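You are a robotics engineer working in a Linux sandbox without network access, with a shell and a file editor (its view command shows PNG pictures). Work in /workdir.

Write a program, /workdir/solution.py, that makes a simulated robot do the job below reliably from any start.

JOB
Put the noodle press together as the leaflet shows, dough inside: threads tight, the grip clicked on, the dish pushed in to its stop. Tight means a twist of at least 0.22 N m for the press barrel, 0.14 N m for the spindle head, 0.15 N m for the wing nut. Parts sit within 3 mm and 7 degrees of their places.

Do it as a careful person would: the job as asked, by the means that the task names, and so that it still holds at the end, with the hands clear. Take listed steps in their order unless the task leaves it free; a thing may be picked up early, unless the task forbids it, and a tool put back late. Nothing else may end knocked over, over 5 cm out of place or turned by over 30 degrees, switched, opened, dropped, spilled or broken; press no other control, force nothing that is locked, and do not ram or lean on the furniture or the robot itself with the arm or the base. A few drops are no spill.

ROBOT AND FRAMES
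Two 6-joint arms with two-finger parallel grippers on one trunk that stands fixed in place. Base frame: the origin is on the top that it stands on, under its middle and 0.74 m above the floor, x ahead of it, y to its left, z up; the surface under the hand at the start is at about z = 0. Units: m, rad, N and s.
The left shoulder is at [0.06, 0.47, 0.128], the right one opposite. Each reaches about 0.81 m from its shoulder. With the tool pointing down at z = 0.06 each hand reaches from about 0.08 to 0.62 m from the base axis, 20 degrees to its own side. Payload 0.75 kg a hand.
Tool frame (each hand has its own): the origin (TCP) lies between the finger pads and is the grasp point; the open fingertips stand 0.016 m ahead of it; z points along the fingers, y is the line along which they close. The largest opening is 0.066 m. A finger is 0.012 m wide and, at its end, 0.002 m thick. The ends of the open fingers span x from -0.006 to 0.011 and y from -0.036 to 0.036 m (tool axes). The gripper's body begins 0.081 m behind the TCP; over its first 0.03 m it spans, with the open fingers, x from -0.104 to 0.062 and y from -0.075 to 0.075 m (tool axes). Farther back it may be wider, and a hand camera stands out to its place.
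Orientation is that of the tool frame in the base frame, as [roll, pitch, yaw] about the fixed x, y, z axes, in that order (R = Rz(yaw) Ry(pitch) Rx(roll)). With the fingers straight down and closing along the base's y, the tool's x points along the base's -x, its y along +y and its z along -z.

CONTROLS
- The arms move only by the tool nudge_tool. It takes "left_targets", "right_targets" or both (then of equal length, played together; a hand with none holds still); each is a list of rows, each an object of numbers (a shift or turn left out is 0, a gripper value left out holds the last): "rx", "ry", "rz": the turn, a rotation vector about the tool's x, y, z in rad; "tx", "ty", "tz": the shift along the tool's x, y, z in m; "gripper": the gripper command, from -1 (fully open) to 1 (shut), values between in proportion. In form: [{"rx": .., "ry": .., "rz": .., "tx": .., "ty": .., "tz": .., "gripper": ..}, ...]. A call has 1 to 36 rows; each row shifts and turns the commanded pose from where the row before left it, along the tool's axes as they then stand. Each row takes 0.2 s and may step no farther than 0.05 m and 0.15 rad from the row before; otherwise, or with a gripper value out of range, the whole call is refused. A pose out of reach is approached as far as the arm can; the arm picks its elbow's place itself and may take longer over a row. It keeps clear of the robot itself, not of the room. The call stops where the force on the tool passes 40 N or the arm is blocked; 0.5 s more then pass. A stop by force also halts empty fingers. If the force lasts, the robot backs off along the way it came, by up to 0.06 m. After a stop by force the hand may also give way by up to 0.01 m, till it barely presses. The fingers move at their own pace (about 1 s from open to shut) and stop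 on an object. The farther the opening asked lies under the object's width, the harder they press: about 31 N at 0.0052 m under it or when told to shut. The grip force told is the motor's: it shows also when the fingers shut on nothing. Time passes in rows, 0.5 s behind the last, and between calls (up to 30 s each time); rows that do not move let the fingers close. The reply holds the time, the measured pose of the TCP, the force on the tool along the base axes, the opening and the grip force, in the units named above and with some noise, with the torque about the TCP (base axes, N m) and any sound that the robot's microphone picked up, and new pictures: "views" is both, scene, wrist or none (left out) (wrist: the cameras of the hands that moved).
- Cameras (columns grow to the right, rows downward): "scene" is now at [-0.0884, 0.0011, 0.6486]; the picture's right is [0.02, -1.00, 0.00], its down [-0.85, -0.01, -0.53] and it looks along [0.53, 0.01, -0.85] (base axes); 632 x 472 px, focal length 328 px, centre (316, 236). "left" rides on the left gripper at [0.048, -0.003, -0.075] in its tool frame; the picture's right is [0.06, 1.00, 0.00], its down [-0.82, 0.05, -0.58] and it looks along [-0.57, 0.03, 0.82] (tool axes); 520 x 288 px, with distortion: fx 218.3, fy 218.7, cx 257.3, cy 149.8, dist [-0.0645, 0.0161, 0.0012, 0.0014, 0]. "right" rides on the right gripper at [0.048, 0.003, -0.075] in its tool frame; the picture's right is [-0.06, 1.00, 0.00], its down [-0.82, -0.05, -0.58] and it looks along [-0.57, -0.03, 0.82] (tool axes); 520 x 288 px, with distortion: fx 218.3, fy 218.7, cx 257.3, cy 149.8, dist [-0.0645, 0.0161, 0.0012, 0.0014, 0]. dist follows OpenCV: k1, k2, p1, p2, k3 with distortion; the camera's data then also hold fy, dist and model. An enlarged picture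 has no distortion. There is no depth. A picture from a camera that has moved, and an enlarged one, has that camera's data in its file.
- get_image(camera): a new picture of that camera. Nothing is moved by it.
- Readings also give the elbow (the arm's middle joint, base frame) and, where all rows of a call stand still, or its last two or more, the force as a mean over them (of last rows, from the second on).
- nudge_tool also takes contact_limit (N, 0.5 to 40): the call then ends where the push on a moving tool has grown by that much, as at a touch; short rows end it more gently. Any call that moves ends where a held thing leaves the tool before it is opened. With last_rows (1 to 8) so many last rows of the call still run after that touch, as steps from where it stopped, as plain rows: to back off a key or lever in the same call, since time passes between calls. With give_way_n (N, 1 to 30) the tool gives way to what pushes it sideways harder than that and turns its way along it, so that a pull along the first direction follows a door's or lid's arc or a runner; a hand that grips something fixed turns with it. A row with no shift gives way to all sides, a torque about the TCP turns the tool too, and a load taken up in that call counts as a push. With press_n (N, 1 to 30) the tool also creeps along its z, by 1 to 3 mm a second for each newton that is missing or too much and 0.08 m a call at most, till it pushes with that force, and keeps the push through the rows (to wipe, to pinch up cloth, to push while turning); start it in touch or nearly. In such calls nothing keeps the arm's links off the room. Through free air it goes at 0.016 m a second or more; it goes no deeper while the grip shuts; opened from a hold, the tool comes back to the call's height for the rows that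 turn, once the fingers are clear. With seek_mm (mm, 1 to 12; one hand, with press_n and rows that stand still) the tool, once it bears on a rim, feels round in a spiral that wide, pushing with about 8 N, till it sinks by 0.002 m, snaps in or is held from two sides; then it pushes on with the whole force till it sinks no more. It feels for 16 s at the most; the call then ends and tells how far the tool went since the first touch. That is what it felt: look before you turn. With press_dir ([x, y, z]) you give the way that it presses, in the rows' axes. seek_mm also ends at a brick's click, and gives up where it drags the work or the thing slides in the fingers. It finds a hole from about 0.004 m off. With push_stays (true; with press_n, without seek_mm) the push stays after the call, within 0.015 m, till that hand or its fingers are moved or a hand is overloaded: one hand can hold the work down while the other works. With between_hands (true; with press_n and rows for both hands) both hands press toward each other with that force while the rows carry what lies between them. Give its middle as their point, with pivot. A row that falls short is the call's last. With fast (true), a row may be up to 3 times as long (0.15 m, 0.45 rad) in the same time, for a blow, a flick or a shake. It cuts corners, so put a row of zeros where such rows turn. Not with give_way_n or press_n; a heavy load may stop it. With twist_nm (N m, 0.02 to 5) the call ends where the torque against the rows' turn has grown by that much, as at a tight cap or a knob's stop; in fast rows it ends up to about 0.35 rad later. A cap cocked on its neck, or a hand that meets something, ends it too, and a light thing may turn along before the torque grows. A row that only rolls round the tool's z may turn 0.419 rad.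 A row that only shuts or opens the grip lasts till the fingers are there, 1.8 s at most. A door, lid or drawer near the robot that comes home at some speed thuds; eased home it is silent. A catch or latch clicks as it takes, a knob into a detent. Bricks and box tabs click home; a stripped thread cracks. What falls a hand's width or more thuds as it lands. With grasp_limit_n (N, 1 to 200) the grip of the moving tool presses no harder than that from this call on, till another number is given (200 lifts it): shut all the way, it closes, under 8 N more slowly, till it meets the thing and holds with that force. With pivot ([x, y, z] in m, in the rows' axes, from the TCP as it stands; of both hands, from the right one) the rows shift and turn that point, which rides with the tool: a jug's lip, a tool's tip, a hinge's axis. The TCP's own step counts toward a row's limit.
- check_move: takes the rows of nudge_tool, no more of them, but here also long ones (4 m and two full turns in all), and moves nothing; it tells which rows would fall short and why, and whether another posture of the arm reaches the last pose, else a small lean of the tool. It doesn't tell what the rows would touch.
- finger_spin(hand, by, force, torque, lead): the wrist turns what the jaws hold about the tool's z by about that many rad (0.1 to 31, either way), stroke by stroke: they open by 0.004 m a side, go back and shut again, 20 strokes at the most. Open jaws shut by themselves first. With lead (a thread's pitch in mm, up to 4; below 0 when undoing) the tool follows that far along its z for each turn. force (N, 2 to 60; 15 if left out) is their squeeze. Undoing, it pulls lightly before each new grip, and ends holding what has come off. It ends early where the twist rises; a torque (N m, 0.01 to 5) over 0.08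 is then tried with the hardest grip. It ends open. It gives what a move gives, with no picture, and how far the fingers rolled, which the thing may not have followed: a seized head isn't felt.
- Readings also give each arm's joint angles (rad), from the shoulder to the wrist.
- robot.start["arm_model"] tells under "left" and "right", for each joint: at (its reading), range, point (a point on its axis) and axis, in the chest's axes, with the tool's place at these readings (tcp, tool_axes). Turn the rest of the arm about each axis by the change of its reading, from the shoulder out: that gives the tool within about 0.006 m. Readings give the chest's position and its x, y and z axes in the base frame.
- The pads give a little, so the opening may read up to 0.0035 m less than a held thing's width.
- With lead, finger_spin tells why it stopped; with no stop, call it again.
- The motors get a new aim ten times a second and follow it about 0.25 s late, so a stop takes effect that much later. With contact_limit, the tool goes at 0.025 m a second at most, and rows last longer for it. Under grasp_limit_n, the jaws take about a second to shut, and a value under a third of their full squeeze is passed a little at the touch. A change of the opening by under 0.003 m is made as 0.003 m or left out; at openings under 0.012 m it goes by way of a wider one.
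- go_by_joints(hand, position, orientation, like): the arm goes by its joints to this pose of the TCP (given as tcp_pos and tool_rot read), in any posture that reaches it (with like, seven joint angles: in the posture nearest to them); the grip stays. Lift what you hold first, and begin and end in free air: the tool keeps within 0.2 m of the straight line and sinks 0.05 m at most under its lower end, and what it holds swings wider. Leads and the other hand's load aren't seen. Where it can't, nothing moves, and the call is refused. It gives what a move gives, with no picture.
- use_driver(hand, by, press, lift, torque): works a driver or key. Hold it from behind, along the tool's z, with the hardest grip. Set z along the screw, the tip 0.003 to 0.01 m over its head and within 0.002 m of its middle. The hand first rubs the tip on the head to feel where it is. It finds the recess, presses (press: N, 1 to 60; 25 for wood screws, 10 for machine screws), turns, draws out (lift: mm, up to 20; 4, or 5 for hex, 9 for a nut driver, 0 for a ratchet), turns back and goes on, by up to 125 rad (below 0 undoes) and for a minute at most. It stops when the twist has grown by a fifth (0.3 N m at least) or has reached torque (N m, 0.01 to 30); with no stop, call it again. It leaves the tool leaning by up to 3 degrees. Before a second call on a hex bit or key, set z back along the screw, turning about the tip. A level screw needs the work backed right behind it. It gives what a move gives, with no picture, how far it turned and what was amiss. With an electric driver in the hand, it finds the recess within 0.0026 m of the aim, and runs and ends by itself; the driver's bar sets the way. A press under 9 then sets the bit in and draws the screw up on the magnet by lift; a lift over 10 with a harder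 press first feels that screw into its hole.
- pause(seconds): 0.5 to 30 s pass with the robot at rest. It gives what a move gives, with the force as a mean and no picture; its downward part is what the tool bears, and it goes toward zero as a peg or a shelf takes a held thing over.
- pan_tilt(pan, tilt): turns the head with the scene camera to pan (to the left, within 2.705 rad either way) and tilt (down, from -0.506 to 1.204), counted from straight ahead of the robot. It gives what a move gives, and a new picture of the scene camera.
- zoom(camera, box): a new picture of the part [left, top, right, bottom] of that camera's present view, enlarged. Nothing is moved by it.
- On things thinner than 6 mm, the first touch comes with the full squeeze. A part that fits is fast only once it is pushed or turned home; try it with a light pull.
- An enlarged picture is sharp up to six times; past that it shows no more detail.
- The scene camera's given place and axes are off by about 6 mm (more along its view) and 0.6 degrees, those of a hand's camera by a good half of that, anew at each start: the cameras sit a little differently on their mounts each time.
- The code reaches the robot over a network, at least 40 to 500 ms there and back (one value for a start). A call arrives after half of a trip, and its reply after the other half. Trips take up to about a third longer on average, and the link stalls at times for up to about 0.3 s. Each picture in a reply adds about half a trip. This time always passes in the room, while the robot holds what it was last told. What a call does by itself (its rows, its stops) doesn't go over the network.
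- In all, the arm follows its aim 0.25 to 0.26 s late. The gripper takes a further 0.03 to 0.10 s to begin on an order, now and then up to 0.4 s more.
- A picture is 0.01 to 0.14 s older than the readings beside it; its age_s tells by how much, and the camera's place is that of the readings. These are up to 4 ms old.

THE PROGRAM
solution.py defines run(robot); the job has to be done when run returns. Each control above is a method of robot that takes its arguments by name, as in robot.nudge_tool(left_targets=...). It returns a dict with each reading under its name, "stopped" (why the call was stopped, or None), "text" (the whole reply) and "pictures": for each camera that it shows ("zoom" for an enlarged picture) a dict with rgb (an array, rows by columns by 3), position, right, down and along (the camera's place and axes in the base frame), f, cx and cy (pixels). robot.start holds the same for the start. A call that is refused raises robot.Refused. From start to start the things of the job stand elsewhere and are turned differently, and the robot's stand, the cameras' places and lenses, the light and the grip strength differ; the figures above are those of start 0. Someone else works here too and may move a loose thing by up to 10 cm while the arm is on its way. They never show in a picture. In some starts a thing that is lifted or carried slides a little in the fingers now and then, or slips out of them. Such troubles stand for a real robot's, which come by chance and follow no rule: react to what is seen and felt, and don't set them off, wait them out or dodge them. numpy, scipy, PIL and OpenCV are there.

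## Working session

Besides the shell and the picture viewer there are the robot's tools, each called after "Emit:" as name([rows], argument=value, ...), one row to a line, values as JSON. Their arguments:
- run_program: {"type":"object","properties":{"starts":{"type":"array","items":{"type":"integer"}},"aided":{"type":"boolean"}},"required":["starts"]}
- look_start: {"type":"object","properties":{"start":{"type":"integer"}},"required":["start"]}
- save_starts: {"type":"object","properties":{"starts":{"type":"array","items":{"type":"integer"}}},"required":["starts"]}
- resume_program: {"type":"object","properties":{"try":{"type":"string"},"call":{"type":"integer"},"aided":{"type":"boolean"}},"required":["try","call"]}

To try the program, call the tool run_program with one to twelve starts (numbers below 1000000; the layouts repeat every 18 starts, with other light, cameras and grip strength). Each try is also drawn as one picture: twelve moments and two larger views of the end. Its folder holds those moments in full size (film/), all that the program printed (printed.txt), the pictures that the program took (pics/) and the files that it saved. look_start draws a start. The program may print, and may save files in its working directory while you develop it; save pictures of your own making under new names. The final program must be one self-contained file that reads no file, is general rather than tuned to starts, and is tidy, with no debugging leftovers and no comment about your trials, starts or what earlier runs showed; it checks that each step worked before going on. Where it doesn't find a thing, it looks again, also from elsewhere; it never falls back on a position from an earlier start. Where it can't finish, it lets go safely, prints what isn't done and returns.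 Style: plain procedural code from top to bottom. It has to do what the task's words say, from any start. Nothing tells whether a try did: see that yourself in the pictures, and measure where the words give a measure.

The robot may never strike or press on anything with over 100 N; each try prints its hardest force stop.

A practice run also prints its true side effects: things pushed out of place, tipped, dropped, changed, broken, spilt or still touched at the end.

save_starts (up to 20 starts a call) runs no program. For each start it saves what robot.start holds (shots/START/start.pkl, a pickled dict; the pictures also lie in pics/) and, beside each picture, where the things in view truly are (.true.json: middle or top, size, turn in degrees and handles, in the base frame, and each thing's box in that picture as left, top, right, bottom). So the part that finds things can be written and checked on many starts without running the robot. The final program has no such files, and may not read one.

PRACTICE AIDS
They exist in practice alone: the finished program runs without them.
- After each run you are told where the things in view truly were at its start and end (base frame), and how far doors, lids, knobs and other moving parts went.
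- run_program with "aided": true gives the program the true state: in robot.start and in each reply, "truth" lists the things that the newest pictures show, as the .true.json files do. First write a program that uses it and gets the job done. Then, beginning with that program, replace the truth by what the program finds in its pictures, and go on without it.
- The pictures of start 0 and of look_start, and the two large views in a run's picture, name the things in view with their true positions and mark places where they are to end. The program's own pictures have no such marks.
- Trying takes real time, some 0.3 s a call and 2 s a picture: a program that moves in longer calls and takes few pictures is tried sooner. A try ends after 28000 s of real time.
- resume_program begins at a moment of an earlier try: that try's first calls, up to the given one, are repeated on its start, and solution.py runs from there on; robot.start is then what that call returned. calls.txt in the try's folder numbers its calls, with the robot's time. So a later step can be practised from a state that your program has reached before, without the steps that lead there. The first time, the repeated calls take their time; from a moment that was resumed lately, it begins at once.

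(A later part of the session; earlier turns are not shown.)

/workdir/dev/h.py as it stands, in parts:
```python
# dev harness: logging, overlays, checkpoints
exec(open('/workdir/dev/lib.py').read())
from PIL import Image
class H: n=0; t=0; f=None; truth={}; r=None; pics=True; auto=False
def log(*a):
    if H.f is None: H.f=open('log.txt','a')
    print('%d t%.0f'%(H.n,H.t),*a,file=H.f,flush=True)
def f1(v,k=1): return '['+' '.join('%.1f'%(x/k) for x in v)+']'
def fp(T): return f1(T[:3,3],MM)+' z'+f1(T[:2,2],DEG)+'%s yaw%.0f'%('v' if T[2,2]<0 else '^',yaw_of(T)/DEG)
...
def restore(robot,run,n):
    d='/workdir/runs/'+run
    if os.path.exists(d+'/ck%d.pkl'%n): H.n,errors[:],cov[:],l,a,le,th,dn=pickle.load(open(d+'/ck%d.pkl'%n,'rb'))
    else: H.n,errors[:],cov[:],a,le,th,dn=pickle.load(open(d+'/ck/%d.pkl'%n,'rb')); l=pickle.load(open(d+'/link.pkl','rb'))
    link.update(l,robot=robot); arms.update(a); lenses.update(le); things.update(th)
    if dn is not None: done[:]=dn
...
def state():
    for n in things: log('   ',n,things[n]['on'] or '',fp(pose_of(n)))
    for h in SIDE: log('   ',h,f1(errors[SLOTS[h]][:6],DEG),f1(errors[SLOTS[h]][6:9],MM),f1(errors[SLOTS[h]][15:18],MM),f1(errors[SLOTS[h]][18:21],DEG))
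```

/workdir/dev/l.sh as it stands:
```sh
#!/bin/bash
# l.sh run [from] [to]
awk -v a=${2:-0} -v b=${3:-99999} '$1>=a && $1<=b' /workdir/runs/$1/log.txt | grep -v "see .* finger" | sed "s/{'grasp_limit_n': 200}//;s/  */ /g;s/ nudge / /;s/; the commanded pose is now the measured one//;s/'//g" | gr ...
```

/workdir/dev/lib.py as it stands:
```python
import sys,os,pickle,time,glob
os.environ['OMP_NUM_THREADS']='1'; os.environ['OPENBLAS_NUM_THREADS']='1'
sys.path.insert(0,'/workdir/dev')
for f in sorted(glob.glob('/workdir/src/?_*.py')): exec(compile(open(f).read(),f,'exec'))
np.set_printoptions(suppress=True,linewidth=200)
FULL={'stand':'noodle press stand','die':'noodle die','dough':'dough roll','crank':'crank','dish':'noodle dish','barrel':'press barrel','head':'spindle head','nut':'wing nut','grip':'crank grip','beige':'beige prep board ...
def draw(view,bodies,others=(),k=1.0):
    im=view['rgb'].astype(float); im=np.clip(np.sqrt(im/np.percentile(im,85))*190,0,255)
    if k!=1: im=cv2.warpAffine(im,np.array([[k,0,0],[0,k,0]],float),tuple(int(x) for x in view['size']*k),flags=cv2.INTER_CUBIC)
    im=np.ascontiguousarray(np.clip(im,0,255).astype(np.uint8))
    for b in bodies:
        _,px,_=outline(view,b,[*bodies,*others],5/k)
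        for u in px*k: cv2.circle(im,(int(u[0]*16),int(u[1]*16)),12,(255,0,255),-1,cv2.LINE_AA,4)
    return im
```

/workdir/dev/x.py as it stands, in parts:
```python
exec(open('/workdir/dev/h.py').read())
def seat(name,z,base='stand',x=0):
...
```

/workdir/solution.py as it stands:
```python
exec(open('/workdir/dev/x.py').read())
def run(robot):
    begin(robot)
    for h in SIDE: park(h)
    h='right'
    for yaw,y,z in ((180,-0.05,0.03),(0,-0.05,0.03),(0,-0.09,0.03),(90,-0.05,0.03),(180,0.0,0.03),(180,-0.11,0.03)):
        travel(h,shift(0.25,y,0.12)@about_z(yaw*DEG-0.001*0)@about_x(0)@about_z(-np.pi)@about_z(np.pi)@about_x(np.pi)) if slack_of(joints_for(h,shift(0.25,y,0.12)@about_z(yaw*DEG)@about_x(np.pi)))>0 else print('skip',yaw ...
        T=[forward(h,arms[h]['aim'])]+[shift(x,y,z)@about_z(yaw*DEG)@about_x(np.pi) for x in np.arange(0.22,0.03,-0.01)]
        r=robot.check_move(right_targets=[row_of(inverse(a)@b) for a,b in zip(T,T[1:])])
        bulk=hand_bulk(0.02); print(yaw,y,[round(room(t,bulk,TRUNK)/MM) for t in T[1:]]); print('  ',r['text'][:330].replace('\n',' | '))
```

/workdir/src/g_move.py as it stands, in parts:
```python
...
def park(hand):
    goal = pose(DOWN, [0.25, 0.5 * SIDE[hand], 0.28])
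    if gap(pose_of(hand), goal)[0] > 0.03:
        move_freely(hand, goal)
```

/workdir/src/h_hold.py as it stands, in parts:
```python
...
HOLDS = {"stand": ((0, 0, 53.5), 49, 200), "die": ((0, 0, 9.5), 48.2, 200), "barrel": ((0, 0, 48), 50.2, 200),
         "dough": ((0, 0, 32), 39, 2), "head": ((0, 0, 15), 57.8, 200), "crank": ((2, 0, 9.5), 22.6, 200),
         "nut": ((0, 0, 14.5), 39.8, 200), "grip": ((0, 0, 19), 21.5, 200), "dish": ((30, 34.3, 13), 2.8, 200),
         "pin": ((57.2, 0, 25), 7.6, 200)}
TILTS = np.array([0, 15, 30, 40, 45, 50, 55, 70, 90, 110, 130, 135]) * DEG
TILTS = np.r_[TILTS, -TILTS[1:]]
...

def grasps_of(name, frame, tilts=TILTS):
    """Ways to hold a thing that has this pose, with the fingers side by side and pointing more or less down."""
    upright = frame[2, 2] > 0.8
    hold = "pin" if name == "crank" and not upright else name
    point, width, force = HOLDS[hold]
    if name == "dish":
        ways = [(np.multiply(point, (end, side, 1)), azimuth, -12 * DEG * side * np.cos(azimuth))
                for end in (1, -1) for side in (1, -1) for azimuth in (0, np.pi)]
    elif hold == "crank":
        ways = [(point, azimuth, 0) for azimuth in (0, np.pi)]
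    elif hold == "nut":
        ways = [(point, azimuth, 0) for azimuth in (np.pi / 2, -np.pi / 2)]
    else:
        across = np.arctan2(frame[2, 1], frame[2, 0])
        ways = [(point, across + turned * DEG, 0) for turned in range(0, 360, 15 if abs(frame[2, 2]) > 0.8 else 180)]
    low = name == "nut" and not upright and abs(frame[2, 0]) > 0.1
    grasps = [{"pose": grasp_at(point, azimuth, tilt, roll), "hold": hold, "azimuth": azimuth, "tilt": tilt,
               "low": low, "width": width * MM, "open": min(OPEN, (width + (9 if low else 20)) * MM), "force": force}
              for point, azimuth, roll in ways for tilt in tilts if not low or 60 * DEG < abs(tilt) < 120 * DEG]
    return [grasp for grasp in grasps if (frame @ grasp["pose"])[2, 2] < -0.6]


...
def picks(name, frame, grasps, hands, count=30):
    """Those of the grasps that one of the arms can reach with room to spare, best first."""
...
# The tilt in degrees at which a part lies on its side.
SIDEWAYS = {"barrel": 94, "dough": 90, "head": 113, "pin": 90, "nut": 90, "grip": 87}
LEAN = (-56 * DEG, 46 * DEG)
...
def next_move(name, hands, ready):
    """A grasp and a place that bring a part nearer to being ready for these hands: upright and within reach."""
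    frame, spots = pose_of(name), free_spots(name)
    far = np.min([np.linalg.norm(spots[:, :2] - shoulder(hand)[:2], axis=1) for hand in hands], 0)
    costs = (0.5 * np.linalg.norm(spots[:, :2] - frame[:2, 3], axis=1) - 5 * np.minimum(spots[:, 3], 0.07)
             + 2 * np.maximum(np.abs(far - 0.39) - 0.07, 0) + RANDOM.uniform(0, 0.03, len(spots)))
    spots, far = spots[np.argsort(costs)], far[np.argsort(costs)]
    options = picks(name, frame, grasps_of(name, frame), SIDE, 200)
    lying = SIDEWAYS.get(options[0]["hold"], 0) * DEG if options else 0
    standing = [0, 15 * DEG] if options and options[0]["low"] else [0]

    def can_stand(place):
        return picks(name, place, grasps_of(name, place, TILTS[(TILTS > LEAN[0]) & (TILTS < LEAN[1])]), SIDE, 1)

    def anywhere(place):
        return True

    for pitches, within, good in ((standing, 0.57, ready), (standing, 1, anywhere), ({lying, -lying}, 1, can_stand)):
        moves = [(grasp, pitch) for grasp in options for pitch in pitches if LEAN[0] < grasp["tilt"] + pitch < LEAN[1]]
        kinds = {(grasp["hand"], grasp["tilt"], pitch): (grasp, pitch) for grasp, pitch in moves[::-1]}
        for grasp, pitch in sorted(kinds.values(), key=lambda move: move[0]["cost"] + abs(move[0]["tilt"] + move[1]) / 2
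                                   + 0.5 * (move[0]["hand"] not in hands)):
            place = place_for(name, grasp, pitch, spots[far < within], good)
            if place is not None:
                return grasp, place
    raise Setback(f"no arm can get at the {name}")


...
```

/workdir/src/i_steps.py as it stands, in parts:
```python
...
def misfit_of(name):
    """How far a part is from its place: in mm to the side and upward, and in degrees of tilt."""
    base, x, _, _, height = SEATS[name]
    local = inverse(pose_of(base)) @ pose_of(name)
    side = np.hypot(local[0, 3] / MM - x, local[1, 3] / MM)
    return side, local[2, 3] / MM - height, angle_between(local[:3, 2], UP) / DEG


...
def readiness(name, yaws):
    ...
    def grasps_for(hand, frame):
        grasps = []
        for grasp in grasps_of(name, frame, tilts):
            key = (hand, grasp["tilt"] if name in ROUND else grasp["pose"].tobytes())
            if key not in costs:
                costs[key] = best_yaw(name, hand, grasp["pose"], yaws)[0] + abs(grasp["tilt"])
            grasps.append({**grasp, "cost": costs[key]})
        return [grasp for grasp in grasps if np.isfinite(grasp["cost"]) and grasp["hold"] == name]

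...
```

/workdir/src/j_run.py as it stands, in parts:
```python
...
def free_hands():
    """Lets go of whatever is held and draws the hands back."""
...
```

```bash
cd /workdir; python - <<'E'
p='src/h_hold.py'; s=open(p).read()
s=s.replace('''def grasps_of(name, frame, tilts=TILTS):
    """Ways to hold a thing that has this pose, with the fingers side by side and pointing more or less down."""
    upright = frame[2, 2] > 0.8
    hold = "pin" if name == "crank" and not upright else name
    point, width, force = HOLDS[hold]
    if name == "dish":''','''def grasps_of(hold, frame, tilts=TILTS):
    """Ways to hold a thing that has this pose, with the fingers side by side and pointing more or less down."""
    upright, (point, width, force) = frame[2, 2] > 0.8, HOLDS[hold]
    if hold == "dish":''')
s=s.replace('''        ways = [(point, azimuth, 0) for azimuth in (0, np.pi)]
    elif hold == "nut":''','''        ways = [(point, azimuth, 0) for azimuth in (0, np.pi) if upright]
    elif hold == "nut":''')
s=s.replace('''    low = name == "nut" and not''','''    low = hold == "nut" and not''')
s=s.replace('''"head": 113, "pin"''','''"head": 90, "pin"''')
s=s.replace('''    options = picks(name, frame, grasps_of(name, frame), SIDE, 200)
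''','''    options = picks(name, frame, grasps_of(name, frame), SIDE, 200)
    if name == "crank" and not options:
        options = picks(name, frame, grasps_of("pin", frame), SIDE, 200)
''')
s=s.replace('''        return picks(name, place, grasps_of(name, place, TILTS[(TILTS > LEAN[0]) & (TILTS < LEAN[1])]), SIDE, 1)''','''        tilts = TILTS[(TILTS > LEAN[0]) & (TILTS < LEAN[1])]
        return picks(name, place, grasps_of(options[0]["hold"], place, tilts), SIDE, 1)''')
s=s.replace('''    standing = [0, 15 * DEG] if options and options[0]["low"] else [0]''','''    standing = [0, 15 * DEG] if options and options[0]["low"] else [0]''')
open(p,'w').write(s)
p='src/i_steps.py'; s=open(p).read()
s=s.replace(''' and grasp["hold"] == name]''',']')
open(p,'w').write(s)
E
(python dev/dry.py "range(0,9)" > /tmp/d0.txt 2>&1 &  python dev/dry.py "range(9,18)" > /tmp/d1.txt 2>&1; wait); cat /tmp/d0.txt /tmp/d1.txt
```

```text
0 stand:R+15(0.3)>(230,-20 +0 gap58) die:L+0(0.0) barrel:L+0(0.0) dough:L+15(0.7) head:L+40(1.4)>(46,26) head:L+0(0.1) crank:R+0(0.1) nut:R+70(0.9)>(39,-33 LYING) nut:R-55(0.6)>(38,-32) nut:R+0(0.1) grip:R+110(0.8)>(32,-20 LYING) grip:R-55(0.2)>(32,-22) grip:R+0(0.0) dish:R+0(1.2) !!! the dish: no free way for the right arm | 38s ['placing the stand 19s']
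1 grip:R-90(0.1)>(25,-19 LYING) stand:L-15(0.3)>(245,-7 +0 gap39) die:L+0(0.0) barrel:L-55(1.8)>(38,40) barrel:L+0(0.0) dough:L+0(0.5) head:L+0(0.0) crank:L+15(0.6) nut:R-70(2.4)>(42,-30) nut:R+0(0.8) grip:R-50(0.2)>(24,-20) grip:R+0(0.2) dish:R+0(1.2) | 37s ['placing the stand 24s']
2 stand:L-15(0.4)>(320,68 +0 gap31) die:L+15(0.3) barrel:L-50(1.2)>(42,46) barrel:L+0(0.0) dough:L+0(0.3) head:L+0(0.0) crank:L+0(0.1) nut:R+90(0.1)>(11,9 LYING) nut:R-55(0.3)>(12,10) nut:L+0(0.1) grip:L+70(0.4)>(13,7 LYING) grip:L-55(1.0)>(12,12) grip:L+0(0.0) dish:R-15(0.8) | 34s ['placing the stand 22s']
3 stand:R+0(0.0)>(230,-20 +0 gap17) die:L+15(0.6) barrel:L+0(0.0) dough:L+0(0.7) head:L-50(0.3)>(42,22) head:L+0(0.1) crank:R+0(0.1)>(38,-19) crank:R+0(0.0) nut:R+45(1.5)>(50,-50) nut:R+0(0.1) grip:R-90(0.0)>(48,-42 LYING) grip:R-55(0.7)>(48,-42) grip:R+0(0.0) dish:R+0(1.1) | 26s ['placing the stand 14s']
4 die:R+15(0.3) barrel:L-55(1.2)>(16,0) barrel:R+0(0.0) dough:L+15(0.0)>(16,-2) dough:R+0(0.3) head:L-90(0.0)>(14,4 LYING) head:R+45(0.3)>(14,-2) head:R+0(0.0) crank:R+15(0.8) !!! the wing nut: no arm can get at the nut | 18s ['the crank 7s']
5 stand:R-15(0.3)>(200,-20 +0 gap17) die:L+30(0.8) barrel:L-55(1.3)>(30,14) barrel:L+0(0.0) dough:L+0(0.4) head:L-55(0.6)>(32,26) head:L+0(0.0) crank:R-110(0.1)>(42,-27 LYING) crank:R-55(0.2)>(33,14) crank:L+15(0.3) nut:R-70(1.2)>(44,-48) nut:R+0(0.0) grip:R-55(0.2)>(42,-22) grip:R+0(0.0) dish:R+0(1.2) | 23s ['placing the stand 12s']
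6 crank:L-55(0.9)>(35,-18) stand:L+0(0.3)>(245,-7 +0 gap13) die:L+0(0.2) barrel:L+0(0.0) dough:L+0(0.5) head:L-55(0.5)>(42,36) head:L+0(0.0) crank:R+0(1.1) nut:R-70(2.8)>(30,-22) nut:R+0(0.5) grip:L-135(2.8)>(38,-12 LYING) grip:R-50(0.2)>(40,-16) grip:R+0(0.0) dish:R+0(1.1) | 29s ['placing the stand 19s']
7 nut:R+90(0.0)>(37,-17 LYING) stand:L-15(0.3)>(200,-7 +0 gap27) die:L+0(0.0) barrel:L-90(0.0)>(35,34 LYING) barrel:L-55(0.5)>(38,36) barrel:L+0(0.0) dough:L+0(0.3) head:L+0(0.0) crank:R+0(0.1) nut:R+45(0.9)>(38,-18) nut:R+0(0.1) grip:R+90(0.0)>(43,-19 LYING) grip:R-55(1.4)>(42,-22) grip:R+0(0.1) dish:R+0(1.1) | 26s ['placing the stand 14s']
8 die:L+0(0.0) barrel:L-55(0.6)>(46,44) barrel:L+0(0.0) dough:L+0(0.3) head:L-55(0.3)>(32,32) head:L+0(0.0) crank:R+15(0.1)>(11,14) crank:L+0(0.0) nut:R+45(1.0)>(14,12) nut:L+0(0.0) grip:R-55(1.3)>(14,8) grip:L+0(0.0) dish:R-15(0.9) | 14s []
9 die:L+0(0.2)>(14,16) stand:R-15(0.3)>(245,-7 +0 gap59) die:L+0(0.0) barrel:L+0(0.0) dough:L+0(0.5) head:L-55(0.2)>(36,20) head:L+0(0.0) crank:R-15(0.6) nut:R-55(1.1)>(20,-20) nut:R+0(0.5) grip:R-90(0.0)>(37,-13 LYING) grip:R+45(0.6)>(38,-14) grip:R+0(0.0) dish:R+15(1.3) | 32s ['placing the stand 20s']
10 nut:L-55(0.4)>(12,-18) stand:L+22(0.5)>(230,-20 +0 gap25) die:L+0(0.0) barrel:L+0(0.0) dough:L+15(0.7) head:L-55(0.6)>(44,38) head:L+0(0.1) crank:R+0(0.0)>(44,-25) crank:R+0(0.0) nut:R+0(0.1) grip:R-55(0.9)>(40,-18) grip:R+0(0.1) dish:R+0(1.2) !!! the dish: no free way for the right arm | 41s ['placing the stand 20s']
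11 nut:L+45(1.0)>(12,-18) grip:R-55(0.5)>(36,-14) stand:L+0(0.3)>(200,-7 +0 gap25) die:L+15(0.8) barrel:L-55(1.4)>(38,38) barrel:L+0(0.0) dough:L+0(0.4) head:L+90(0.0)>(38,30 LYING) head:L-55(0.2)>(38,30) head:L+0(0.0) crank:R+0(0.1) nut:R+0(0.9) grip:R+0(0.0) dish:R+0(1.2) | 21s ['placing the stand 12s']
12 crank:R+0(0.0)>(19,-22) stand:R+0(0.0)>(200,-20 +0 gap26) die:L+15(0.8) barrel:L+45(0.4)>(34,32) barrel:L+0(0.0) dough:L+0(0.5) head:L+0(0.0) crank:R+0(0.0) nut:R-70(1.5)>(34,-28) nut:R+0(0.0) grip:R-110(0.9)>(45,-27 LYING) grip:R-55(0.4)>(44,-28) grip:R+0(0.0) dish:R+15(1.3) | 22s ['placing the stand 13s']
13 stand:L+0(0.0)>(380,105 +0 gap41) die:L+0(0.0) barrel:L+0(0.0) dough:L+0(0.3) head:L-55(0.2)>(40,42) head:L+0(0.0) crank:R+0(0.1)>(15,8) crank:L+0(0.1) nut:R-55(0.5)>(16,6) nut:L+0(0.2) grip:R-55(0.2)>(16,2) grip:L+0(0.0) dish:R-15(1.2) | 33s ['placing the stand 25s']
14 nut:R-90(0.0)>(43,-21 LYING) stand:R-15(0.3)>(245,-20 +20 gap23) die:L+0(0.4) barrel:L-90(0.0)>(28,22 LYING) barrel:R+45(0.9)>(28,18) barrel:L+0(0.0) dough:L-15(0.7) head:L-55(0.3)>(42,24) head:L+0(0.3) crank:R+0(0.1) nut:R-55(0.4)>(38,-20) nut:R+0(0.2) grip:R-90(1.0)>(23,-21 LYING) grip:R-55(0.4)>(24,-20) grip:R+0(0.0) dish:R+0(1.2) | 29s ['placing the stand 16s']
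15 die:L+0(0.0)>(20,18) crank:R-90(0.0)>(41,-18 LYING) stand:L-22(0.5)>(245,-20 +20 gap37) die:L+0(0.0) barrel:L-55(1.6)>(20,18) barrel:L+0(0.0) dough:L-15(0.7) head:L+40(0.9)>(48,36) head:L+0(0.3) crank:R+45(0.3)>(43,-16) crank:R+0(0.1) nut:R-55(0.6)>(36,-22) nut:R+0(0.2) grip:R+90(0.0)>(25,-19 LYING) grip:R-55(0.2)>(24,-20) grip:R+0(0.0) dish:R+15(1.2) | 42s ['placing the stand 30s']
16 die:L+0(0.0) barrel:L-55(0.8)>(20,18) barrel:L+0(0.0) dough:L+30(1.1) head:L+0(0.0) crank:R+0(0.0)>(12,7) crank:L+0(0.5) nut:R-70(2.3)>(12,10) nut:L+0(0.5) grip:L-55(0.8)>(16,6) grip:L+0(0.0) dish:R-15(1.2) | 26s ['placing the stand 18s']
17 nut:L+90(0.1)>(23,19 LYING) stand:L+0(0.0)>(200,5 +0 gap17) die:L+0(0.3) barrel:L-55(0.7)>(42,46) barrel:L+0(0.0) dough:L+0(0.3) head:L+0(0.0) crank:R+0(0.3) nut:L-90(0.0)>(21,21 LYING) nut:L-55(0.6)>(22,20) nut:L+0(0.2) grip:R-55(0.2)>(40,-42) grip:R+0(0.0) dish:R+0(1.2) | 21s ['placing the stand 10s']
```

```bash
cd /workdir; cat > dev/build.py <<'E'
# build.py final | dev [extra.py]
import sys,glob
src=''.join(open(f).read() for f in sorted(glob.glob('/workdir/src/?_*.py')))
if sys.argv[1]=='final':
    open('/workdir/solution.py','w').write(src)
else:
    lib=open('/workdir/dev/lib.py').read().replace("for f in sorted(glob.glob('/workdir/src/?_*.py')): exec(compile(open(f).read(),f,'exec'))\n",'')
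    h=open('/workdir/dev/h.py').read().replace("exec(open('/workdir/dev/lib.py').read())\n",'')
    extra=''.join(open(f).read() for f in ['/workdir/dev/full.py']+sys.argv[2:])
    open('/workdir/solution.py','w').write(src+'\n# ---- DEV\n'+lib+h+extra)
print(len(open('/workdir/solution.py').read().split('\n')),'lines')
E
cat > dev/full.py <<'E'
import traceback,builtins
H.auto=True; H.setbacks=0; H.most=6; H.resume=None; H.stop=None
class Enough(Exception): pass
def print(*a,**k):
    if 'file' in k: return builtins.print(*a,**k)
    log('PRINT',*a); builtins.print(H.n,'t%.0f'%H.t,*a); H.setbacks+=1
    if H.setbacks>H.most: raise Enough()
_carry_out=carry_out
def carry_out(title,*a):
    log('STEP',title)
    if title==H.stop: raise Enough()
    return _carry_out(title,*a)
def _traced(fn):
    def g(*a,**k):
        log('  DO',fn.__name__,*[x if isinstance(x,str) else '%s%+.0f c%.1f'%(x['hand'][0].upper(),x.get('tilt',0)/DEG,x['cost']) if isinstance(x,dict) else fp(x) if getattr(x,'shape',0)==(4,4) else '' for x in a])
        return fn(*a,**k)
    g.__name__=fn.__name__; return g
for _n in ('take','set_down','drag_stand','screw','release_on','put_away','search','locate','lower'): globals()[_n]=_traced(globals()[_n])
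_require=require
def require(name,good,*a):
    log('  MISFIT',name,f1(misfit_of(name)),good); return _require(name,good,*a)
_run=run
def run(robot):
    t0=time.process_time()
    try:
        if H.resume:
            restore(robot,*H.resume[:2]); link.setdefault('reserved',np.zeros((0,2)))
            if callable(H.resume[2]): return H.resume[2]()
            left=list(STEPS); left=left[left.index(H.resume[2]):]
            while left and carry_out(left[0],STEPS[left[0]]): left.pop(0)
            free_hands()
            for h in SIDE: park(h)
        else: _run(robot)
    except Enough: pass
    except Exception:
        log(traceback.format_exc()); builtins.print(traceback.format_exc()[-700:])
    finally:
        state(); log('END cpu %.0f'%(time.process_time()-t0))
E
python dev/build.py dev; python -c "
import ast;ast.parse(open('/workdir/solution.py').read())"
```

```text
2049 lines
```

Emit:
run_program(starts=[0,1,2,3])

```text
start 0: the program ran to its end; ended at 472 s after 273 calls; force stops 0; side effects: none; picture: runs/034_start0/film.png
truly, at the start (base frame, m): noodle press stand middle [0.419, -0.041, 0.028], turned -96.0 degrees; noodle die middle [0.396, 0.175, 0.013], turned 13.0 degrees; dough roll middle [0.338, 0.42, 0.027], turned 34.0 degrees; crank middle [0.376, -0.182, 0.025], turned -9.0 degrees; noodle dish middle [0.542, -0.417, 0.01], turned 153.0 degrees; press barrel middle [0.342, 0.291, 0.046], turned 86.0 degrees; spindle head middle [0.434, 0.331, 0.037], turned 147.0 degrees; wing nut middle [0.574, -0.302, 0.009], turned -91.0 degrees; crank grip middle [0.23, -0.18, 0.015], turned 140.0 degrees; beige prep board middle [0.402, 0.286, 0.004], turned -94.0 degrees; blue prep board middle [0.339, -0.323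, 0.008], turned -86.0 degrees; noodle press leaflet middle [0.639, -0.028, 0.133], turned -90.0 degrees
truly, at the end (base frame, m): noodle press stand middle [0.224, -0.026, 0.028], turned -90.0 degrees; noodle die middle [0.247, -0.027, 0.057], turned -125.0 degrees; dough roll middle [0.248, -0.026, 0.081], turned -137.0 degrees; crank middle [0.376, -0.182, 0.025], turned -9.0 degrees; noodle dish middle [0.542, -0.417, 0.01], turned 153.0 degrees; press barrel middle [0.246, -0.026, 0.082], turned -95.0 degrees; spindle head middle [0.435, 0.332, 0.037], turned 59.0 degrees; wing nut middle [0.574, -0.302, 0.009], turned -91.0 degrees; crank grip middle [0.23, -0.18, 0.015], turned 140.0 degrees; napkin middle [0.393, 0.553, 0.019], its own corners [[0.388, 0.567, 0.001], [0.329, 0.482, 0.001], [0.484, 0.516, 0.001], [0.448, 0.68, -0.017]], 23% lying open; blue prep board middle [0.339, -0.323, 0.008], turned -86.0 degrees; beige prep board middle [0.402, 0.286, 0.004], turned -94.0 degrees
61 t116 placing the stand: the stand is not where it was
252 t462 the head: nudge_tool was refused: row 2 steps farther than a row can; nothing moved
255 t464 the head: nudge_tool was refused: row 2 steps farther than a row can; nothing moved
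258 t466 the head: nudge_tool was refused: row 2 steps farther than a row can; nothing moved
261 t468 the head: nudge_tool was refused: row 2 steps farther than a row can; nothing moved
264 t470 the head: nudge_tool was refused: row 2 steps farther than a row can; nothing moved
267 t472 the head: nudge_tool was refused: row 2 steps farther than a row can; nothing moved

start 1: the program ran to its end; ended at 1690 s after 822 calls; force stops 6, the hardest at 51 N; side effects: none; picture: runs/034_start1/film.png
truly, at the start (base frame, m): noodle press stand middle [0.321, 0.012, 0.028], turned -84.0 degrees; noodle die middle [0.372, 0.355, 0.013], turned 10.0 degrees; dough roll middle [0.107, 0.249, 0.019], turned 68.0 degrees; crank middle [0.293, 0.148, 0.022], turned 60.0 degrees; noodle dish middle [0.229, -0.415, 0.016], turned -13.0 degrees; press barrel middle [0.287, 0.362, 0.036], turned -41.0 degrees; spindle head middle [0.349, 0.272, 0.049], turned 87.0 degrees; wing nut middle [0.347, -0.108, 0.016], turned 146.0 degrees; crank grip middle [0.215, -0.107, 0.016], turned 49.0 degrees; blue prep board middle [0.266, -0.251, 0.008], turned -87.0 degrees; beige prep board middle [0.302, 0.32, 0.004], turned -93.0 degrees; noodle press leaflet middle [0.548, 0.038, 0.133], turned -89.0 degrees
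truly, at the end (base frame, m): noodle press stand middle [0.221, -0.005, 0.028], turned -81.0 degrees; noodle die middle [0.243, -0.001, 0.057], turned -40.0 degrees; crank middle [0.222, -0.02, 0.174], turned -139.0 degrees; noodle dish middle [0.237, -0.413, 0.016], turned -18.0 degrees; press barrel middle [0.243, -0.001, 0.082], turned 171.0 degrees; spindle head middle [0.243, -0.001, 0.143], turned 44.0 degrees; wing nut middle [0.243, -0.001, 0.182], turned 85.0 degrees; crank grip middle [0.2, -0.039, 0.189], turned -110.0 degrees; beige prep board middle [0.302, 0.32, 0.004], turned -93.0 degrees; napkin middle [0.294, 0.603, 0.019], its own corners [[0.289, 0.617, 0.001], [0.229, 0.532, 0.001], [0.384, 0.566, 0.001], [0.348, 0.73, -0.017]], 23% lying open; noodle press leaflet middle [0.548, 0.038, 0.133], turned -89.0 degrees; blue prep board middle [0.274, -0.244, 0.008], turned -84.0 degrees
158 t297 the barrel: the barrel has left the fingers
412 t794 the wing nut: the nut has left the fingers
458 t877 the wing nut: the nut has slid in the fingers
495 t944 the wing nut: the nut did not stay where it was set down
754 t1574 the grip: the grip does not sit in its place: 2.7 mm aside, -17.8 mm up, 4.1 degrees
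766 t1604 the grip: the grip is not where it was
822 t1690 the grip: the grip is not where it was

start 2: the program ran to its end; ended at 1416 s after 659 calls; force stops 0; side effects: none; picture: runs/034_start2/film.png
truly, at the start (base frame, m): noodle press stand middle [0.392, 0.032, 0.028], turned -95.0 degrees; noodle die middle [0.213, 0.285, 0.009], turned 72.0 degrees; dough roll middle [0.352, 0.182, 0.019], turned 11.0 degrees; crank middle [0.197, 0.177, 0.017], turned -143.0 degrees; noodle dish middle [0.305, -0.345, 0.018], turned -163.0 degrees; press barrel middle [0.347, 0.416, 0.036], turned -118.0 degrees; spindle head middle [0.396, 0.32, 0.049], turned 88.0 degrees; wing nut middle [0.379, -0.141, 0.017], turned 172.0 degrees; crank grip middle [0.196, -0.102, 0.011], turned 135.0 degrees; blue prep board middle [0.355, -0.205, 0.008], turned -94.0 degrees; beige prep board middle [0.348, 0.367, 0.004], turned -92.0 degrees; noodle press leaflet middle [0.6, 0.09, 0.133], turned -90.0 degrees
truly, at the end (base frame, m): noodle press stand middle [0.294, 0.068, 0.028], turned -94.0 degrees; dough roll middle [0.312, 0.067, 0.13], turned 163.0 degrees; crank middle [0.197, 0.177, 0.017], turned -143.0 degrees; noodle dish middle [0.305, -0.345, 0.018], turned -163.0 degrees; press barrel middle [0.316, 0.067, 0.082], turned 50.0 degrees; spindle head middle [0.199, 0.589, 0.041], turned -143.0 degrees; wing nut middle [0.379, -0.141, 0.017], turned 172.0 degrees; crank grip middle [0.196, -0.102, 0.011], turned 135.0 degrees; blue prep board middle [0.355, -0.205, 0.008], turned -94.0 degrees; beige prep board middle [0.348, 0.366, 0.004], turned -92.0 degrees; napkin middle [0.343, 0.653, 0.019], its own corners [[0.338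, 0.667, 0.001], [0.279, 0.582, 0.001], [0.434, 0.616, 0.001], [0.398, 0.78, -0.017]], 23% lying open
239 t498 the head: the head has left the fingers
318 t667 the head: the head is not to be seen
396 t835 the head: the head is not to be seen
462 t983 the head: the head is not to be seen
529 t1128 the head: the head is not to be seen
595 t1272 the head: the head is not to be seen
659 t1414 the head: the head is not to be seen

start 3: the program ran to its end; ended at 967 s after 489 calls; force stops 0; side effects: press dough broken; picture: runs/034_start3/film.png
truly, at the start (base frame, m): noodle press stand middle [0.384, -0.098, 0.028], turned -72.0 degrees; noodle die middle [0.155, 0.337, 0.005], turned 101.0 degrees; dough roll middle [0.286, 0.121, 0.027], turned -132.0 degrees; crank middle [0.252, -0.279, 0.028], turned 170.0 degrees; noodle dish middle [0.274, -0.362, 0.018], turned -90.0 degrees; press barrel middle [0.293, 0.212, 0.046], turned 85.0 degrees; spindle head middle [0.375, 0.215, 0.037], turned -157.0 degrees; wing nut middle [0.402, -0.572, 0.009], turned -121.0 degrees; crank grip middle [0.484, -0.386, 0.011], turned -78.0 degrees; beige prep board middle [0.353, 0.207, 0.004], turned -95.0 degrees; blue prep board middle [0.335, -0.35, 0.008], turned -89.0 degrees; noodle press leaflet middle [0.593, -0.075, 0.133], turned -90.0 degrees
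truly, at the end (base frame, m): noodle press stand middle [0.173, -0.015, 0.028], turned -78.0 degrees; dough roll middle [0.079, -0.05, 0.013], turned 19.0 degrees; crank middle [0.165, -0.012, 0.173], turned -176.0 degrees; noodle dish middle [0.274, -0.362, 0.018], turned -90.0 degrees; press barrel middle [0.194, -0.011, 0.082], turned 68.0 degrees; spindle head middle [0.194, -0.011, 0.143], turned 94.0 degrees; napkin middle [0.344, 0.503, 0.019], its own corners [[0.339, 0.517, 0.001], [0.279, 0.432, 0.001], [0.434, 0.466, 0.001], [0.398, 0.63, -0.017]], 23% lying open; beige prep board middle [0.353, 0.207, 0.004], turned -95.0 degrees; noodle press leaflet middle [0.593, -0.075, 0.133], turned -90.0 degrees; blue prep board middle [0.335, -0.35, 0.008], turned -89.0 degrees
87 t166 the die: the die does not sit in its place: 0.6 mm aside, 2.3 mm up, 1.6 degrees
268 t522 the head: the head has slid in the fingers
320 t621 the head: the head does not sit in its place: 2.4 mm aside, 1.7 mm up, 0.6 degrees
335 t654 the head: the head is not where it was
366 t734 the head: the head does not sit in its place: 5.2 mm aside, 1.0 mm up, 0.8 degrees
423 t839 the crank: the crank has left the fingers
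489 t967 the crank: the crank does not sit in its place: 0.3 mm aside, 1.9 mm up, 3.1 degrees
```

```bash
cd /workdir; grep -E "STEP|PRINT|MISFIT|DO |screw|dough |square" runs/034_start1/log.txt | grep -v " see " | cut -c1-150 | head -120
```

```text
1 t1 STEP looking round
5 t9   DO locate  stand
6 t9   DO locate  beige
7 t9   DO locate  blue
8 t9   DO locate  leaflet
9 t9   DO locate  dish
10 t9   DO locate  head
11 t9   DO locate  dough
13 t9   DO locate  barrel
14 t9   DO locate  die
15 t9   DO locate  crank
16 t9   DO locate  grip
17 t9   DO locate  nut
35 t57 STEP placing the stand
38 t62   DO take grip R-90 c0.1
50 t100   DO set_down grip [268.5 -214.7 18.6] z[-28.6 49.6]^ yaw-150
59 t115   DO drag_stand [230.0 -20.0 0.0] z[0.0 0.0]^ yaw-174
59 t115   DO take stand R+15 c0.3
76 t149   DO drag_stand [245.0 -7.5 -0.0] z[0.0 0.0]^ yaw-169
76 t149   DO take stand L+0 c0.0
94 t188 STEP the die
96 t188   DO lower die 
96 t188   DO take die L+0 c0.0
122 t236   DO release_on die 
126 t241   MISFIT die [0.4 1.1 1.3] True
126 t241 STEP the barrel
131 t248   DO lower barrel 
131 t248   DO take barrel L-90 c0.0
140 t263   DO set_down barrel [347.6 381.3 38.4] z[49.5 28.6]v yaw120
149 t278   DO take barrel L-55 c0.5
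158 t297 PRINT the barrel: the barrel has left the fingers
163 t304   DO locate  barrel
164 t304   DO lower barrel 
164 t304   DO take barrel L-55 c0.6
173 t320   DO set_down barrel [380.0 400.0 8.0] z[0.0 0.0]^ yaw-1
182 t340   DO take barrel L+0 c0.0
206 t382   DO release_on barrel
210 t387   MISFIT barrel [0.0 7.1 0.2] True
210 t387   DO screw barrel
223 t416   MISFIT barrel [0.5 4.1 0.4] True
223 t416 screw barrel 5.425240344240852 None (np.float64(0.5097187540010064), np.float64(4.1133658166498535), 0.3880902189113601)
229 t437   MISFIT barrel [0.6 1.7 0.3] True
229 t437 screw barrel 10.90484446839282 None (np.float64(0.5695781682964336), np.float64(1.6715074153548741), 0.26888150927917587)
243 t465   MISFIT barrel [0.4 0.5 0.1] True
243 t465 screw barrel 12.778304074893324 True (np.float64(0.3713147440738969), np.float64(0.506519242269917), 0.10495882034219352)
244 t468 STEP the dough
248 t478   DO lower dough 
248 t478   DO take dough L+0 c0.5
282 t531 dough True False (np.float64(0.21975576663090696), np.float64(0.00040926071626046223), 0.21340862508655573)
282 t531 STEP the head
285 t537   DO lower head 
285 t537   DO take head L+0 c0.0
310 t578   DO release_on head
314 t584   MISFIT head [0.6 5.5 0.1] True
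314 t584   DO screw head
333 t630   MISFIT head [0.9 3.4 0.6] True
333 t630 screw head 5.4486081542890386 None (np.float64(0.9013448271911926), np.float64(3.3576080570482034), 0.572038375040786)
340 t652   MISFIT head [1.0 0.9 0.7] True
340 t652 screw head 10.93370513750168 None (np.float64(0.9821170244659808), np.float64(0.8806983726080233), 0.6646113155343464)
353 t681   MISFIT head [1.0 0.2 0.0] True
353 t681 screw head 12.638021829791494 True (np.float64(0.980340778106737), np.float64(0.1893199135617607), 0.032112358993958534)
354 t683 STEP the crank
365 t701 square 1 1.3035119 0.38399467
365 t701   DO lower crank 
365 t701   DO take crank L+0 c0.8
391 t753   DO release_on crank
395 t758   MISFIT crank [0.7 1.4 3.7] True
395 t758 STEP the wing nut
398 t764   DO lower nut 
398 t764   DO take nut R-70 c2.4
412 t794 PRINT the wing nut: the nut has left the fingers
417 t802   DO locate  nut
418 t802   DO lower nut 
418 t802   DO take nut R+90 c1.1
434 t832   DO set_down nut [440.0 -310.5 8.5] z[0.0 57.3]^ yaw180
443 t850   DO take nut R-70 c1.3
458 t877 PRINT the wing nut: the nut has slid in the fingers
458 t877   DO put_away nut
469 t898   DO locate  nut
470 t898   DO lower nut 
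470 t898   DO take nut R-70 c1.4
485 t926   DO set_down nut [341.4 -282.4 10.2] z[-7.4 12.8]^ yaw-150
495 t944 PRINT the wing nut: the nut did not stay where it was set down
500 t956   DO locate  nut
501 t956   DO lower nut 
501 t956   DO take nut R-70 c1.1
515 t980   DO set_down nut [357.6 -298.6 10.2] z[12.8 -7.4]^ yaw60
525 t1002   DO take nut R+0 c0.8
550 t1047   DO release_on nut
554 t1052   MISFIT nut [0.7 7.2 0.5] True
554 t1052   DO screw nut
566 t1075   MISFIT nut [0.6 6.1 1.0] True
566 t1075 screw nut 5.462074903039991 None (np.float64(0.6237186320938852), np.float64(6.117002022515464), 1.0458704379806225)
574 t1094   MISFIT nut [0.5 5.7 0.6] True
574 t1094 screw nut 8.601503256064053 None (np.float64(0.47041241470103407), np.float64(5.718574252257326), 0.639084425304176)
581 t1109   MISFIT nut [0.7 5.1 0.6] True
581 t1109 screw nut 11.68822376838541 None (np.float64(0.7262397207237229), np.float64(5.108842273724434), 0.6157909436533326)
592 t1145   MISFIT nut [0.5 4.7 1.0] True
592 t1145 screw nut 14.852196016703967 None (np.float64(0.5053774787589649), np.float64(4.749611175180206), 1.046832721932315)
602 t1180   MISFIT nut [0.6 4.1 0.8] True
602 t1180 screw nut 17.84896067601896 None (np.float64(0.5983717257730875), np.float64(4.089797317003459), 0.8384561210023627)
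613 t1216   MISFIT nut [0.5 3.4 0.5] True
613 t1216 screw nut 21.118893282248756 None (np.float64(0.5168009042756888), np.float64(3.395209295516594), 0.5056261090537982)
621 t1249   MISFIT nut [0.6 3.1 0.5] True
621 t1249 screw nut 24.11911229072839 None (np.float64(0.6076530649612967), np.float64(3.1285795775783214), 0.5395787252340529)
631 t1287   MISFIT nut [0.5 2.3 0.8] True
631 t1287 screw nut 27.362394179089193 None (np.float64(0.5017750710560912), np.float64(2.300692869203644), 0.7672206409034029)
640 t1320   MISFIT nut [0.8 2.0 0.7] True
640 t1320 screw nut 30.359731814891376 None (np.float64(0.8407952623147227), np.float64(2.0401054872503863), 0.737584319745026)
650 t1357   MISFIT nut [0.8 0.5 1.0] True
650 t1357 screw nut 33.58012472506608 None (np.float64(0.7906953804373626), np.float64(0.4597196936684611), 0.985476098433501)
657 t1389   MISFIT nut [0.5 1.0 1.0] True
657 t1389 screw nut 36.574138242577675 None (np.float64(0.5447022149981716), np.float64(1.03896625752418), 0.9787094147352464)
670 t1425   MISFIT nut [0.8 0.2 1.0] True
670 t1425 screw nut 38.369853764807544 True (np.float64(0.7637998794109746), np.float64(0.21394607430070778), 0.9598390422227184)
671 t1427 STEP the grip
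676 t1433   DO lower grip 
676 t1433   DO take grip R+90 c0.0
685 t1449   DO set_down grip [263.0 -200.0 18.6] z[57.2 -0.0]^ yaw90
695 t1470   DO take grip R-55 c0.2
```

View /workdir/runs/034_start1/film.png

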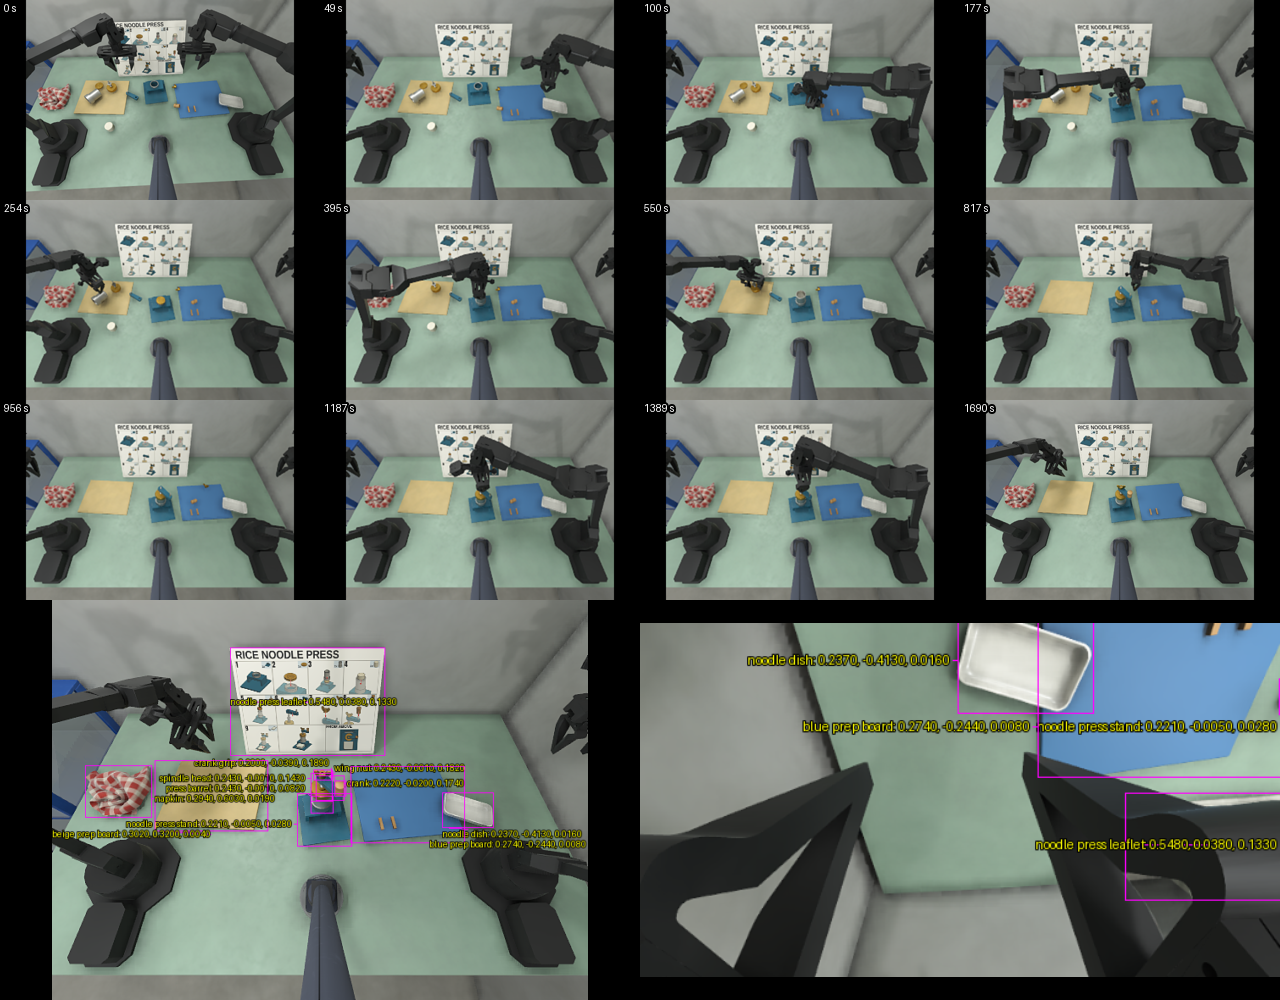

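```bash
cd /workdir; W=250 dev/l.sh 034_start1 728 768
```

```text
728 t1536 R 4 [203.2 -47.5 223.2] z[-0.9 -0.2]v yaw35 F [-4.1 -9.6 -2.7] Mz-0.09 w19.6/33 
728 t1536 > stops so far: 6, the hardest at 51 N
729 t1538 R 4 [204.1 -48.2 222.5] z[-0.6 -0.5]v yaw35 F [-2.7 -9.3 -4.7] Mz-0.14 w19.6/33 
729 t1538 > stops so far: 6, the hardest at 51 N
730 t1539 R 4 [203.6 -48.8 224.1] z[-0.8 -0.7]v yaw35 F [-0.6 -0.1 -5.3] Mz-0.14 w19.6/33 
730 t1539 > stops so far: 6, the hardest at 51 N
731 t1540 R 4 [202.4 -47.7 222.9] z[-1.1 -0.3]v yaw35 F [4.8 15.2 5.2] Mz0.11 w19.6/33 
731 t1540 > stops so far: 6, the hardest at 51 N
732 t1540 see right grip 0.82/0.1 cam 0.0/0.00
732 t1540 see right stand 0.83/0.5 blue 0.82/0.8 crank 0.64/0.4 cam 0.7/0.22
733 t1542 R 4 [204.6 -48.1 220.4] z[-0.8 -0.3]v yaw35 F [2.5 13.4 4.5] Mz0.11 w19.6/34 
733 t1542 > stops so far: 6, the hardest at 51 N
734 t1544 R 4 [204.0 -47.9 218.2] z[-0.7 -0.3]v yaw35 F [2.9 9.2 2.5] Mz0.06 w19.6/33 
734 t1544 > stops so far: 6, the hardest at 51 N
735 t1545 R 4 [203.4 -47.9 222.7] z[-0.7 -0.1]v yaw35 F [-0.6 -4.4 -5.9] Mz0.17 w19.6/33 
735 t1545 > stops so far: 6, the hardest at 51 N
736 t1547 R 4 [203.5 -47.1 217.5] z[-1.1 -0.3]v yaw35 F [0.1 3.3 3.8] Mz-0.12 w19.6/33 
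736 t1547 > stops so far: 6, the hardest at 51 N
737 t1547 see right grip 0.80/0.0 cam 0.0/0.00
737 t1547 see right stand 0.83/0.3 blue 0.83/0.3 crank 0.62/0.4 cam 0.6/0.12
738 t1548 R 4 [205.3 -47.7 218.5] z[-0.7 -0.1]v yaw35 F [2.7 13.6 2.7] Mz-0.06 w19.6/33 
738 t1548 > stops so far: 6, the hardest at 51 N
739 t1550 R 4 [201.4 -48.1 219.9] z[-1.3 -0.2]v yaw35 F [-0.4 -0.9 -6.2] Mz-0.08 w19.6/32 
739 t1550 > stops so far: 6, the hardest at 51 N
740 t1551 R 4 [204.5 -47.5 218.2] z[-0.8 -0.5]v yaw35 F [-4.5 -13.0 -6.6] Mz-0.07 w19.6/33 
740 t1551 > stops so far: 6, the hardest at 51 N
741 t1553 R 4 [202.8 -47.9 219.4] z[-1.1 -0.2]v yaw35 F [3.1 14.3 2.9] Mz-0.09 w19.6/33 
741 t1553 > stops so far: 6, the hardest at 51 N
742 t1554 R 4 [205.0 -48.7 216.1] z[-0.5 0.3]v yaw35 F [4.5 14.6 5.7] Mz-0.01 w19.6/33 
742 t1554 > stops so far: 6, the hardest at 51 N
743 t1556 R 4 [205.0 -47.6 208.5] z[-0.7 -0.1]v yaw35 F [-0.2 -3.1 1.6] Mz-0.06 w19.6/33 
743 t1556 > stops so far: 6, the hardest at 51 N
744 t1557 R 4 [205.1 -47.5 203.5] z[-0.7 -0.1]v yaw35 F [2.7 3.2 4.5] Mz-0.02 w19.6/33 
744 t1557 > stops so far: 6, the hardest at 51 N
745 t1559 R 4 [204.9 -47.4 200.6] z[-0.6 0.1]v yaw35 F [4.8 11.6 5.0] Mz-0.02 w19.6/33 
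745 t1559 > stops so far: 6, the hardest at 51 N
746 t1560 R 4 [205.0 -47.4 200.1] z[-0.4 0.6]v yaw35 F [1.4 1.7 12.6] Mz-0.08 w19.6/32 
746 t1560 > stops so far: 6, the hardest at 51 N
747 t1563 R 12 {press_n: 12, press_dir: [-0.0007537843878570235, 0.013195015107401554, 0.9999126578783829]} [204.9 -47.6 200.2] z[-0.4 1.1]v yaw35 F [2.0 5.3 17.1] Mz-0.08 w19.6/32 
747 t1563 > stops so far: 6, the hardest at 51 N
748 t1566 R 12 {press_n: 20, press_dir: [-0.0007537843878570235, 0.013195015107401554, 0.9999126578783829]} [205.5 -47.7 197.6] z[0.1 2.1]v yaw35 F [1.4 3.5 24.4] Mz-0.11 w19.6/33 
748 t1566 > heard: snap | stops so far: 6, the hardest at 51 N
749 t1569 R 12 {press_n: 28, press_dir: [-0.0007537843878570235, 0.013195015107401554, 0.9999126578783829]} [205.8 -47.2 186.9] z[0.2 2.9]v yaw35 F [0.5 2.6 34.0] Mz-0.12 w19.3/33 
749 t1569 > stops so far: 6, the hardest at 51 N
749 t1569 DO release_on grip
750 t1571 R 3 [205.8 -47.1 186.8] z[0.2 2.9]v yaw35 F [0.0 1.2 33.9] Mz-0.12 w19.3/33 
750 t1571 > stops so far: 6, the hardest at 51 N
751 t1572 R 1 [205.6 -48.2 158.5] z[-0.9 -0.2]v yaw35 F [0.8 1.6 4.4] Mz-0.08 w37.2/0 
751 t1572 > stops so far: 6, the hardest at 51 N
752 t1574 R 6 [203.8 -51.5 158.1] z[-1.8 -3.5]v yaw35 F [-2.4 -8.8 -4.5] Mz0.12 w37.2/0 
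752 t1574 > stops so far: 6, the hardest at 51 N
753 t1574 see right stand 0.76/0.8 blue 0.82/1.6 crank 0.48/0.3 cam 0.4/0.36
754 t1574 see right stand 0.74/0.3 blue 0.81/0.2 grip 0.56/8.9 cam 0.3/0.08
754 t1574 MISFIT grip [2.7 -17.8 4.1] False
754 t1574 PRINT the grip: the grip does not sit in its place: 2.7 mm aside, -17.8 mm up, 4.1 degrees
755 t1576 R 1 [204.1 -51.0 159.1] z[-2.0 -3.1]v yaw35 F [-2.9 -10.1 -4.2] Mz0.08 w55.2/0 
755 t1576 > stops so far: 6, the hardest at 51 N
756 t1578 R 10 [205.0 -45.9 198.2] z[-2.3 -4.3]v yaw35 F [-2.6 -11.9 -4.8] Mz0.01 w55.2/0 
756 t1578 > stops so far: 6, the hardest at 51 N
757 t1588 R 36 [322.4 -506.8 163.8] z[-34.5 2.8]v yaw-154 F [10.5 -0.7 -0.5] Mz0.13 w55.2/0 
757 t1588 > stops so far: 6, the hardest at 51 N
758 t1590 R 9 [247.4 -499.4 278.9] z[-0.1 1.6]v yaw-180 F [4.9 0.5 5.3] Mz0.13 w55.2/0 
758 t1590 > stops so far: 6, the hardest at 51 N
760 t1590 see scene stand 0.66/0.4 beige 0.74/0.0 head 0.76/0.4 crank 0.76/0.4 barrel 0.77/0.4 nut 0.82/0.4 cam 0.0/0.00
760 t1590 see scene stand 0.63/0.2 blue 0.71/0.4 dish 0.49/1.0 head 0.80/0.1 crank 0.57/0.1 grip 0.55/1.1 barrel 0.76/0.1 nut 0.82/0.2 cam 0.4/0.02
760 t1590 DO lower grip 
760 t1590 DO take grip R+0 c0.4
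761 t1593 R 1 [247.7 -499.6 278.6] z[-0.1 1.6]v yaw-180 F [1.5 -0.1 3.4] Mz0.14 w41.2/0 
761 t1593 > stops so far: 6, the hardest at 51 N
762 t1601 R 36 [221.7 -39.5 224.0] z[-0.2 5.0]v yaw-160 F [4.3 15.3 5.0] Mz-0.13 w41.2/0 
762 t1601 > stops so far: 6, the hardest at 51 N
763 t1602 R 4 [212.4 -45.9 197.4] z[-0.4 3.2]v yaw-148 F [5.0 14.0 3.2] Mz-0.15 w41.2/0 
763 t1602 > stops so far: 6, the hardest at 51 N
764 t1604 R 5 [206.7 -46.5 211.2] z[-0.4 5.0]v yaw-147 F [3.7 11.8 2.7] Mz-0.13 w41.2/0 
764 t1604 > stops so far: 6, the hardest at 51 N
765 t1604 see right stand 0.69/1.6 blue 0.59/2.0 head 0.72/2.0 barrel 0.78/1.8 cam 2.3/0.22
766 t1604 see right stand 0.68/0.1 blue 0.58/0.1 head 0.72/0.0 barrel 0.81/0.0 cam 0.2/0.05
766 t1604 PRINT the grip: the grip is not where it was
767 t1607 R 1 [205.1 -45.0 212.3] z[-0.2 5.0]v yaw-147 F [5.6 13.0 4.6] Mz-0.10 w59.1/0 
767 t1607 > stops so far: 6, the hardest at 51 N
768 t1609 R 10 [203.4 -48.5 263.3] z[-0.1 5.0]v yaw-147 F [-4.3 -13.0 -7.4] Mz-0.06 w59.1/0 
768 t1609 > stops so far: 6, the hardest at 51 N
```

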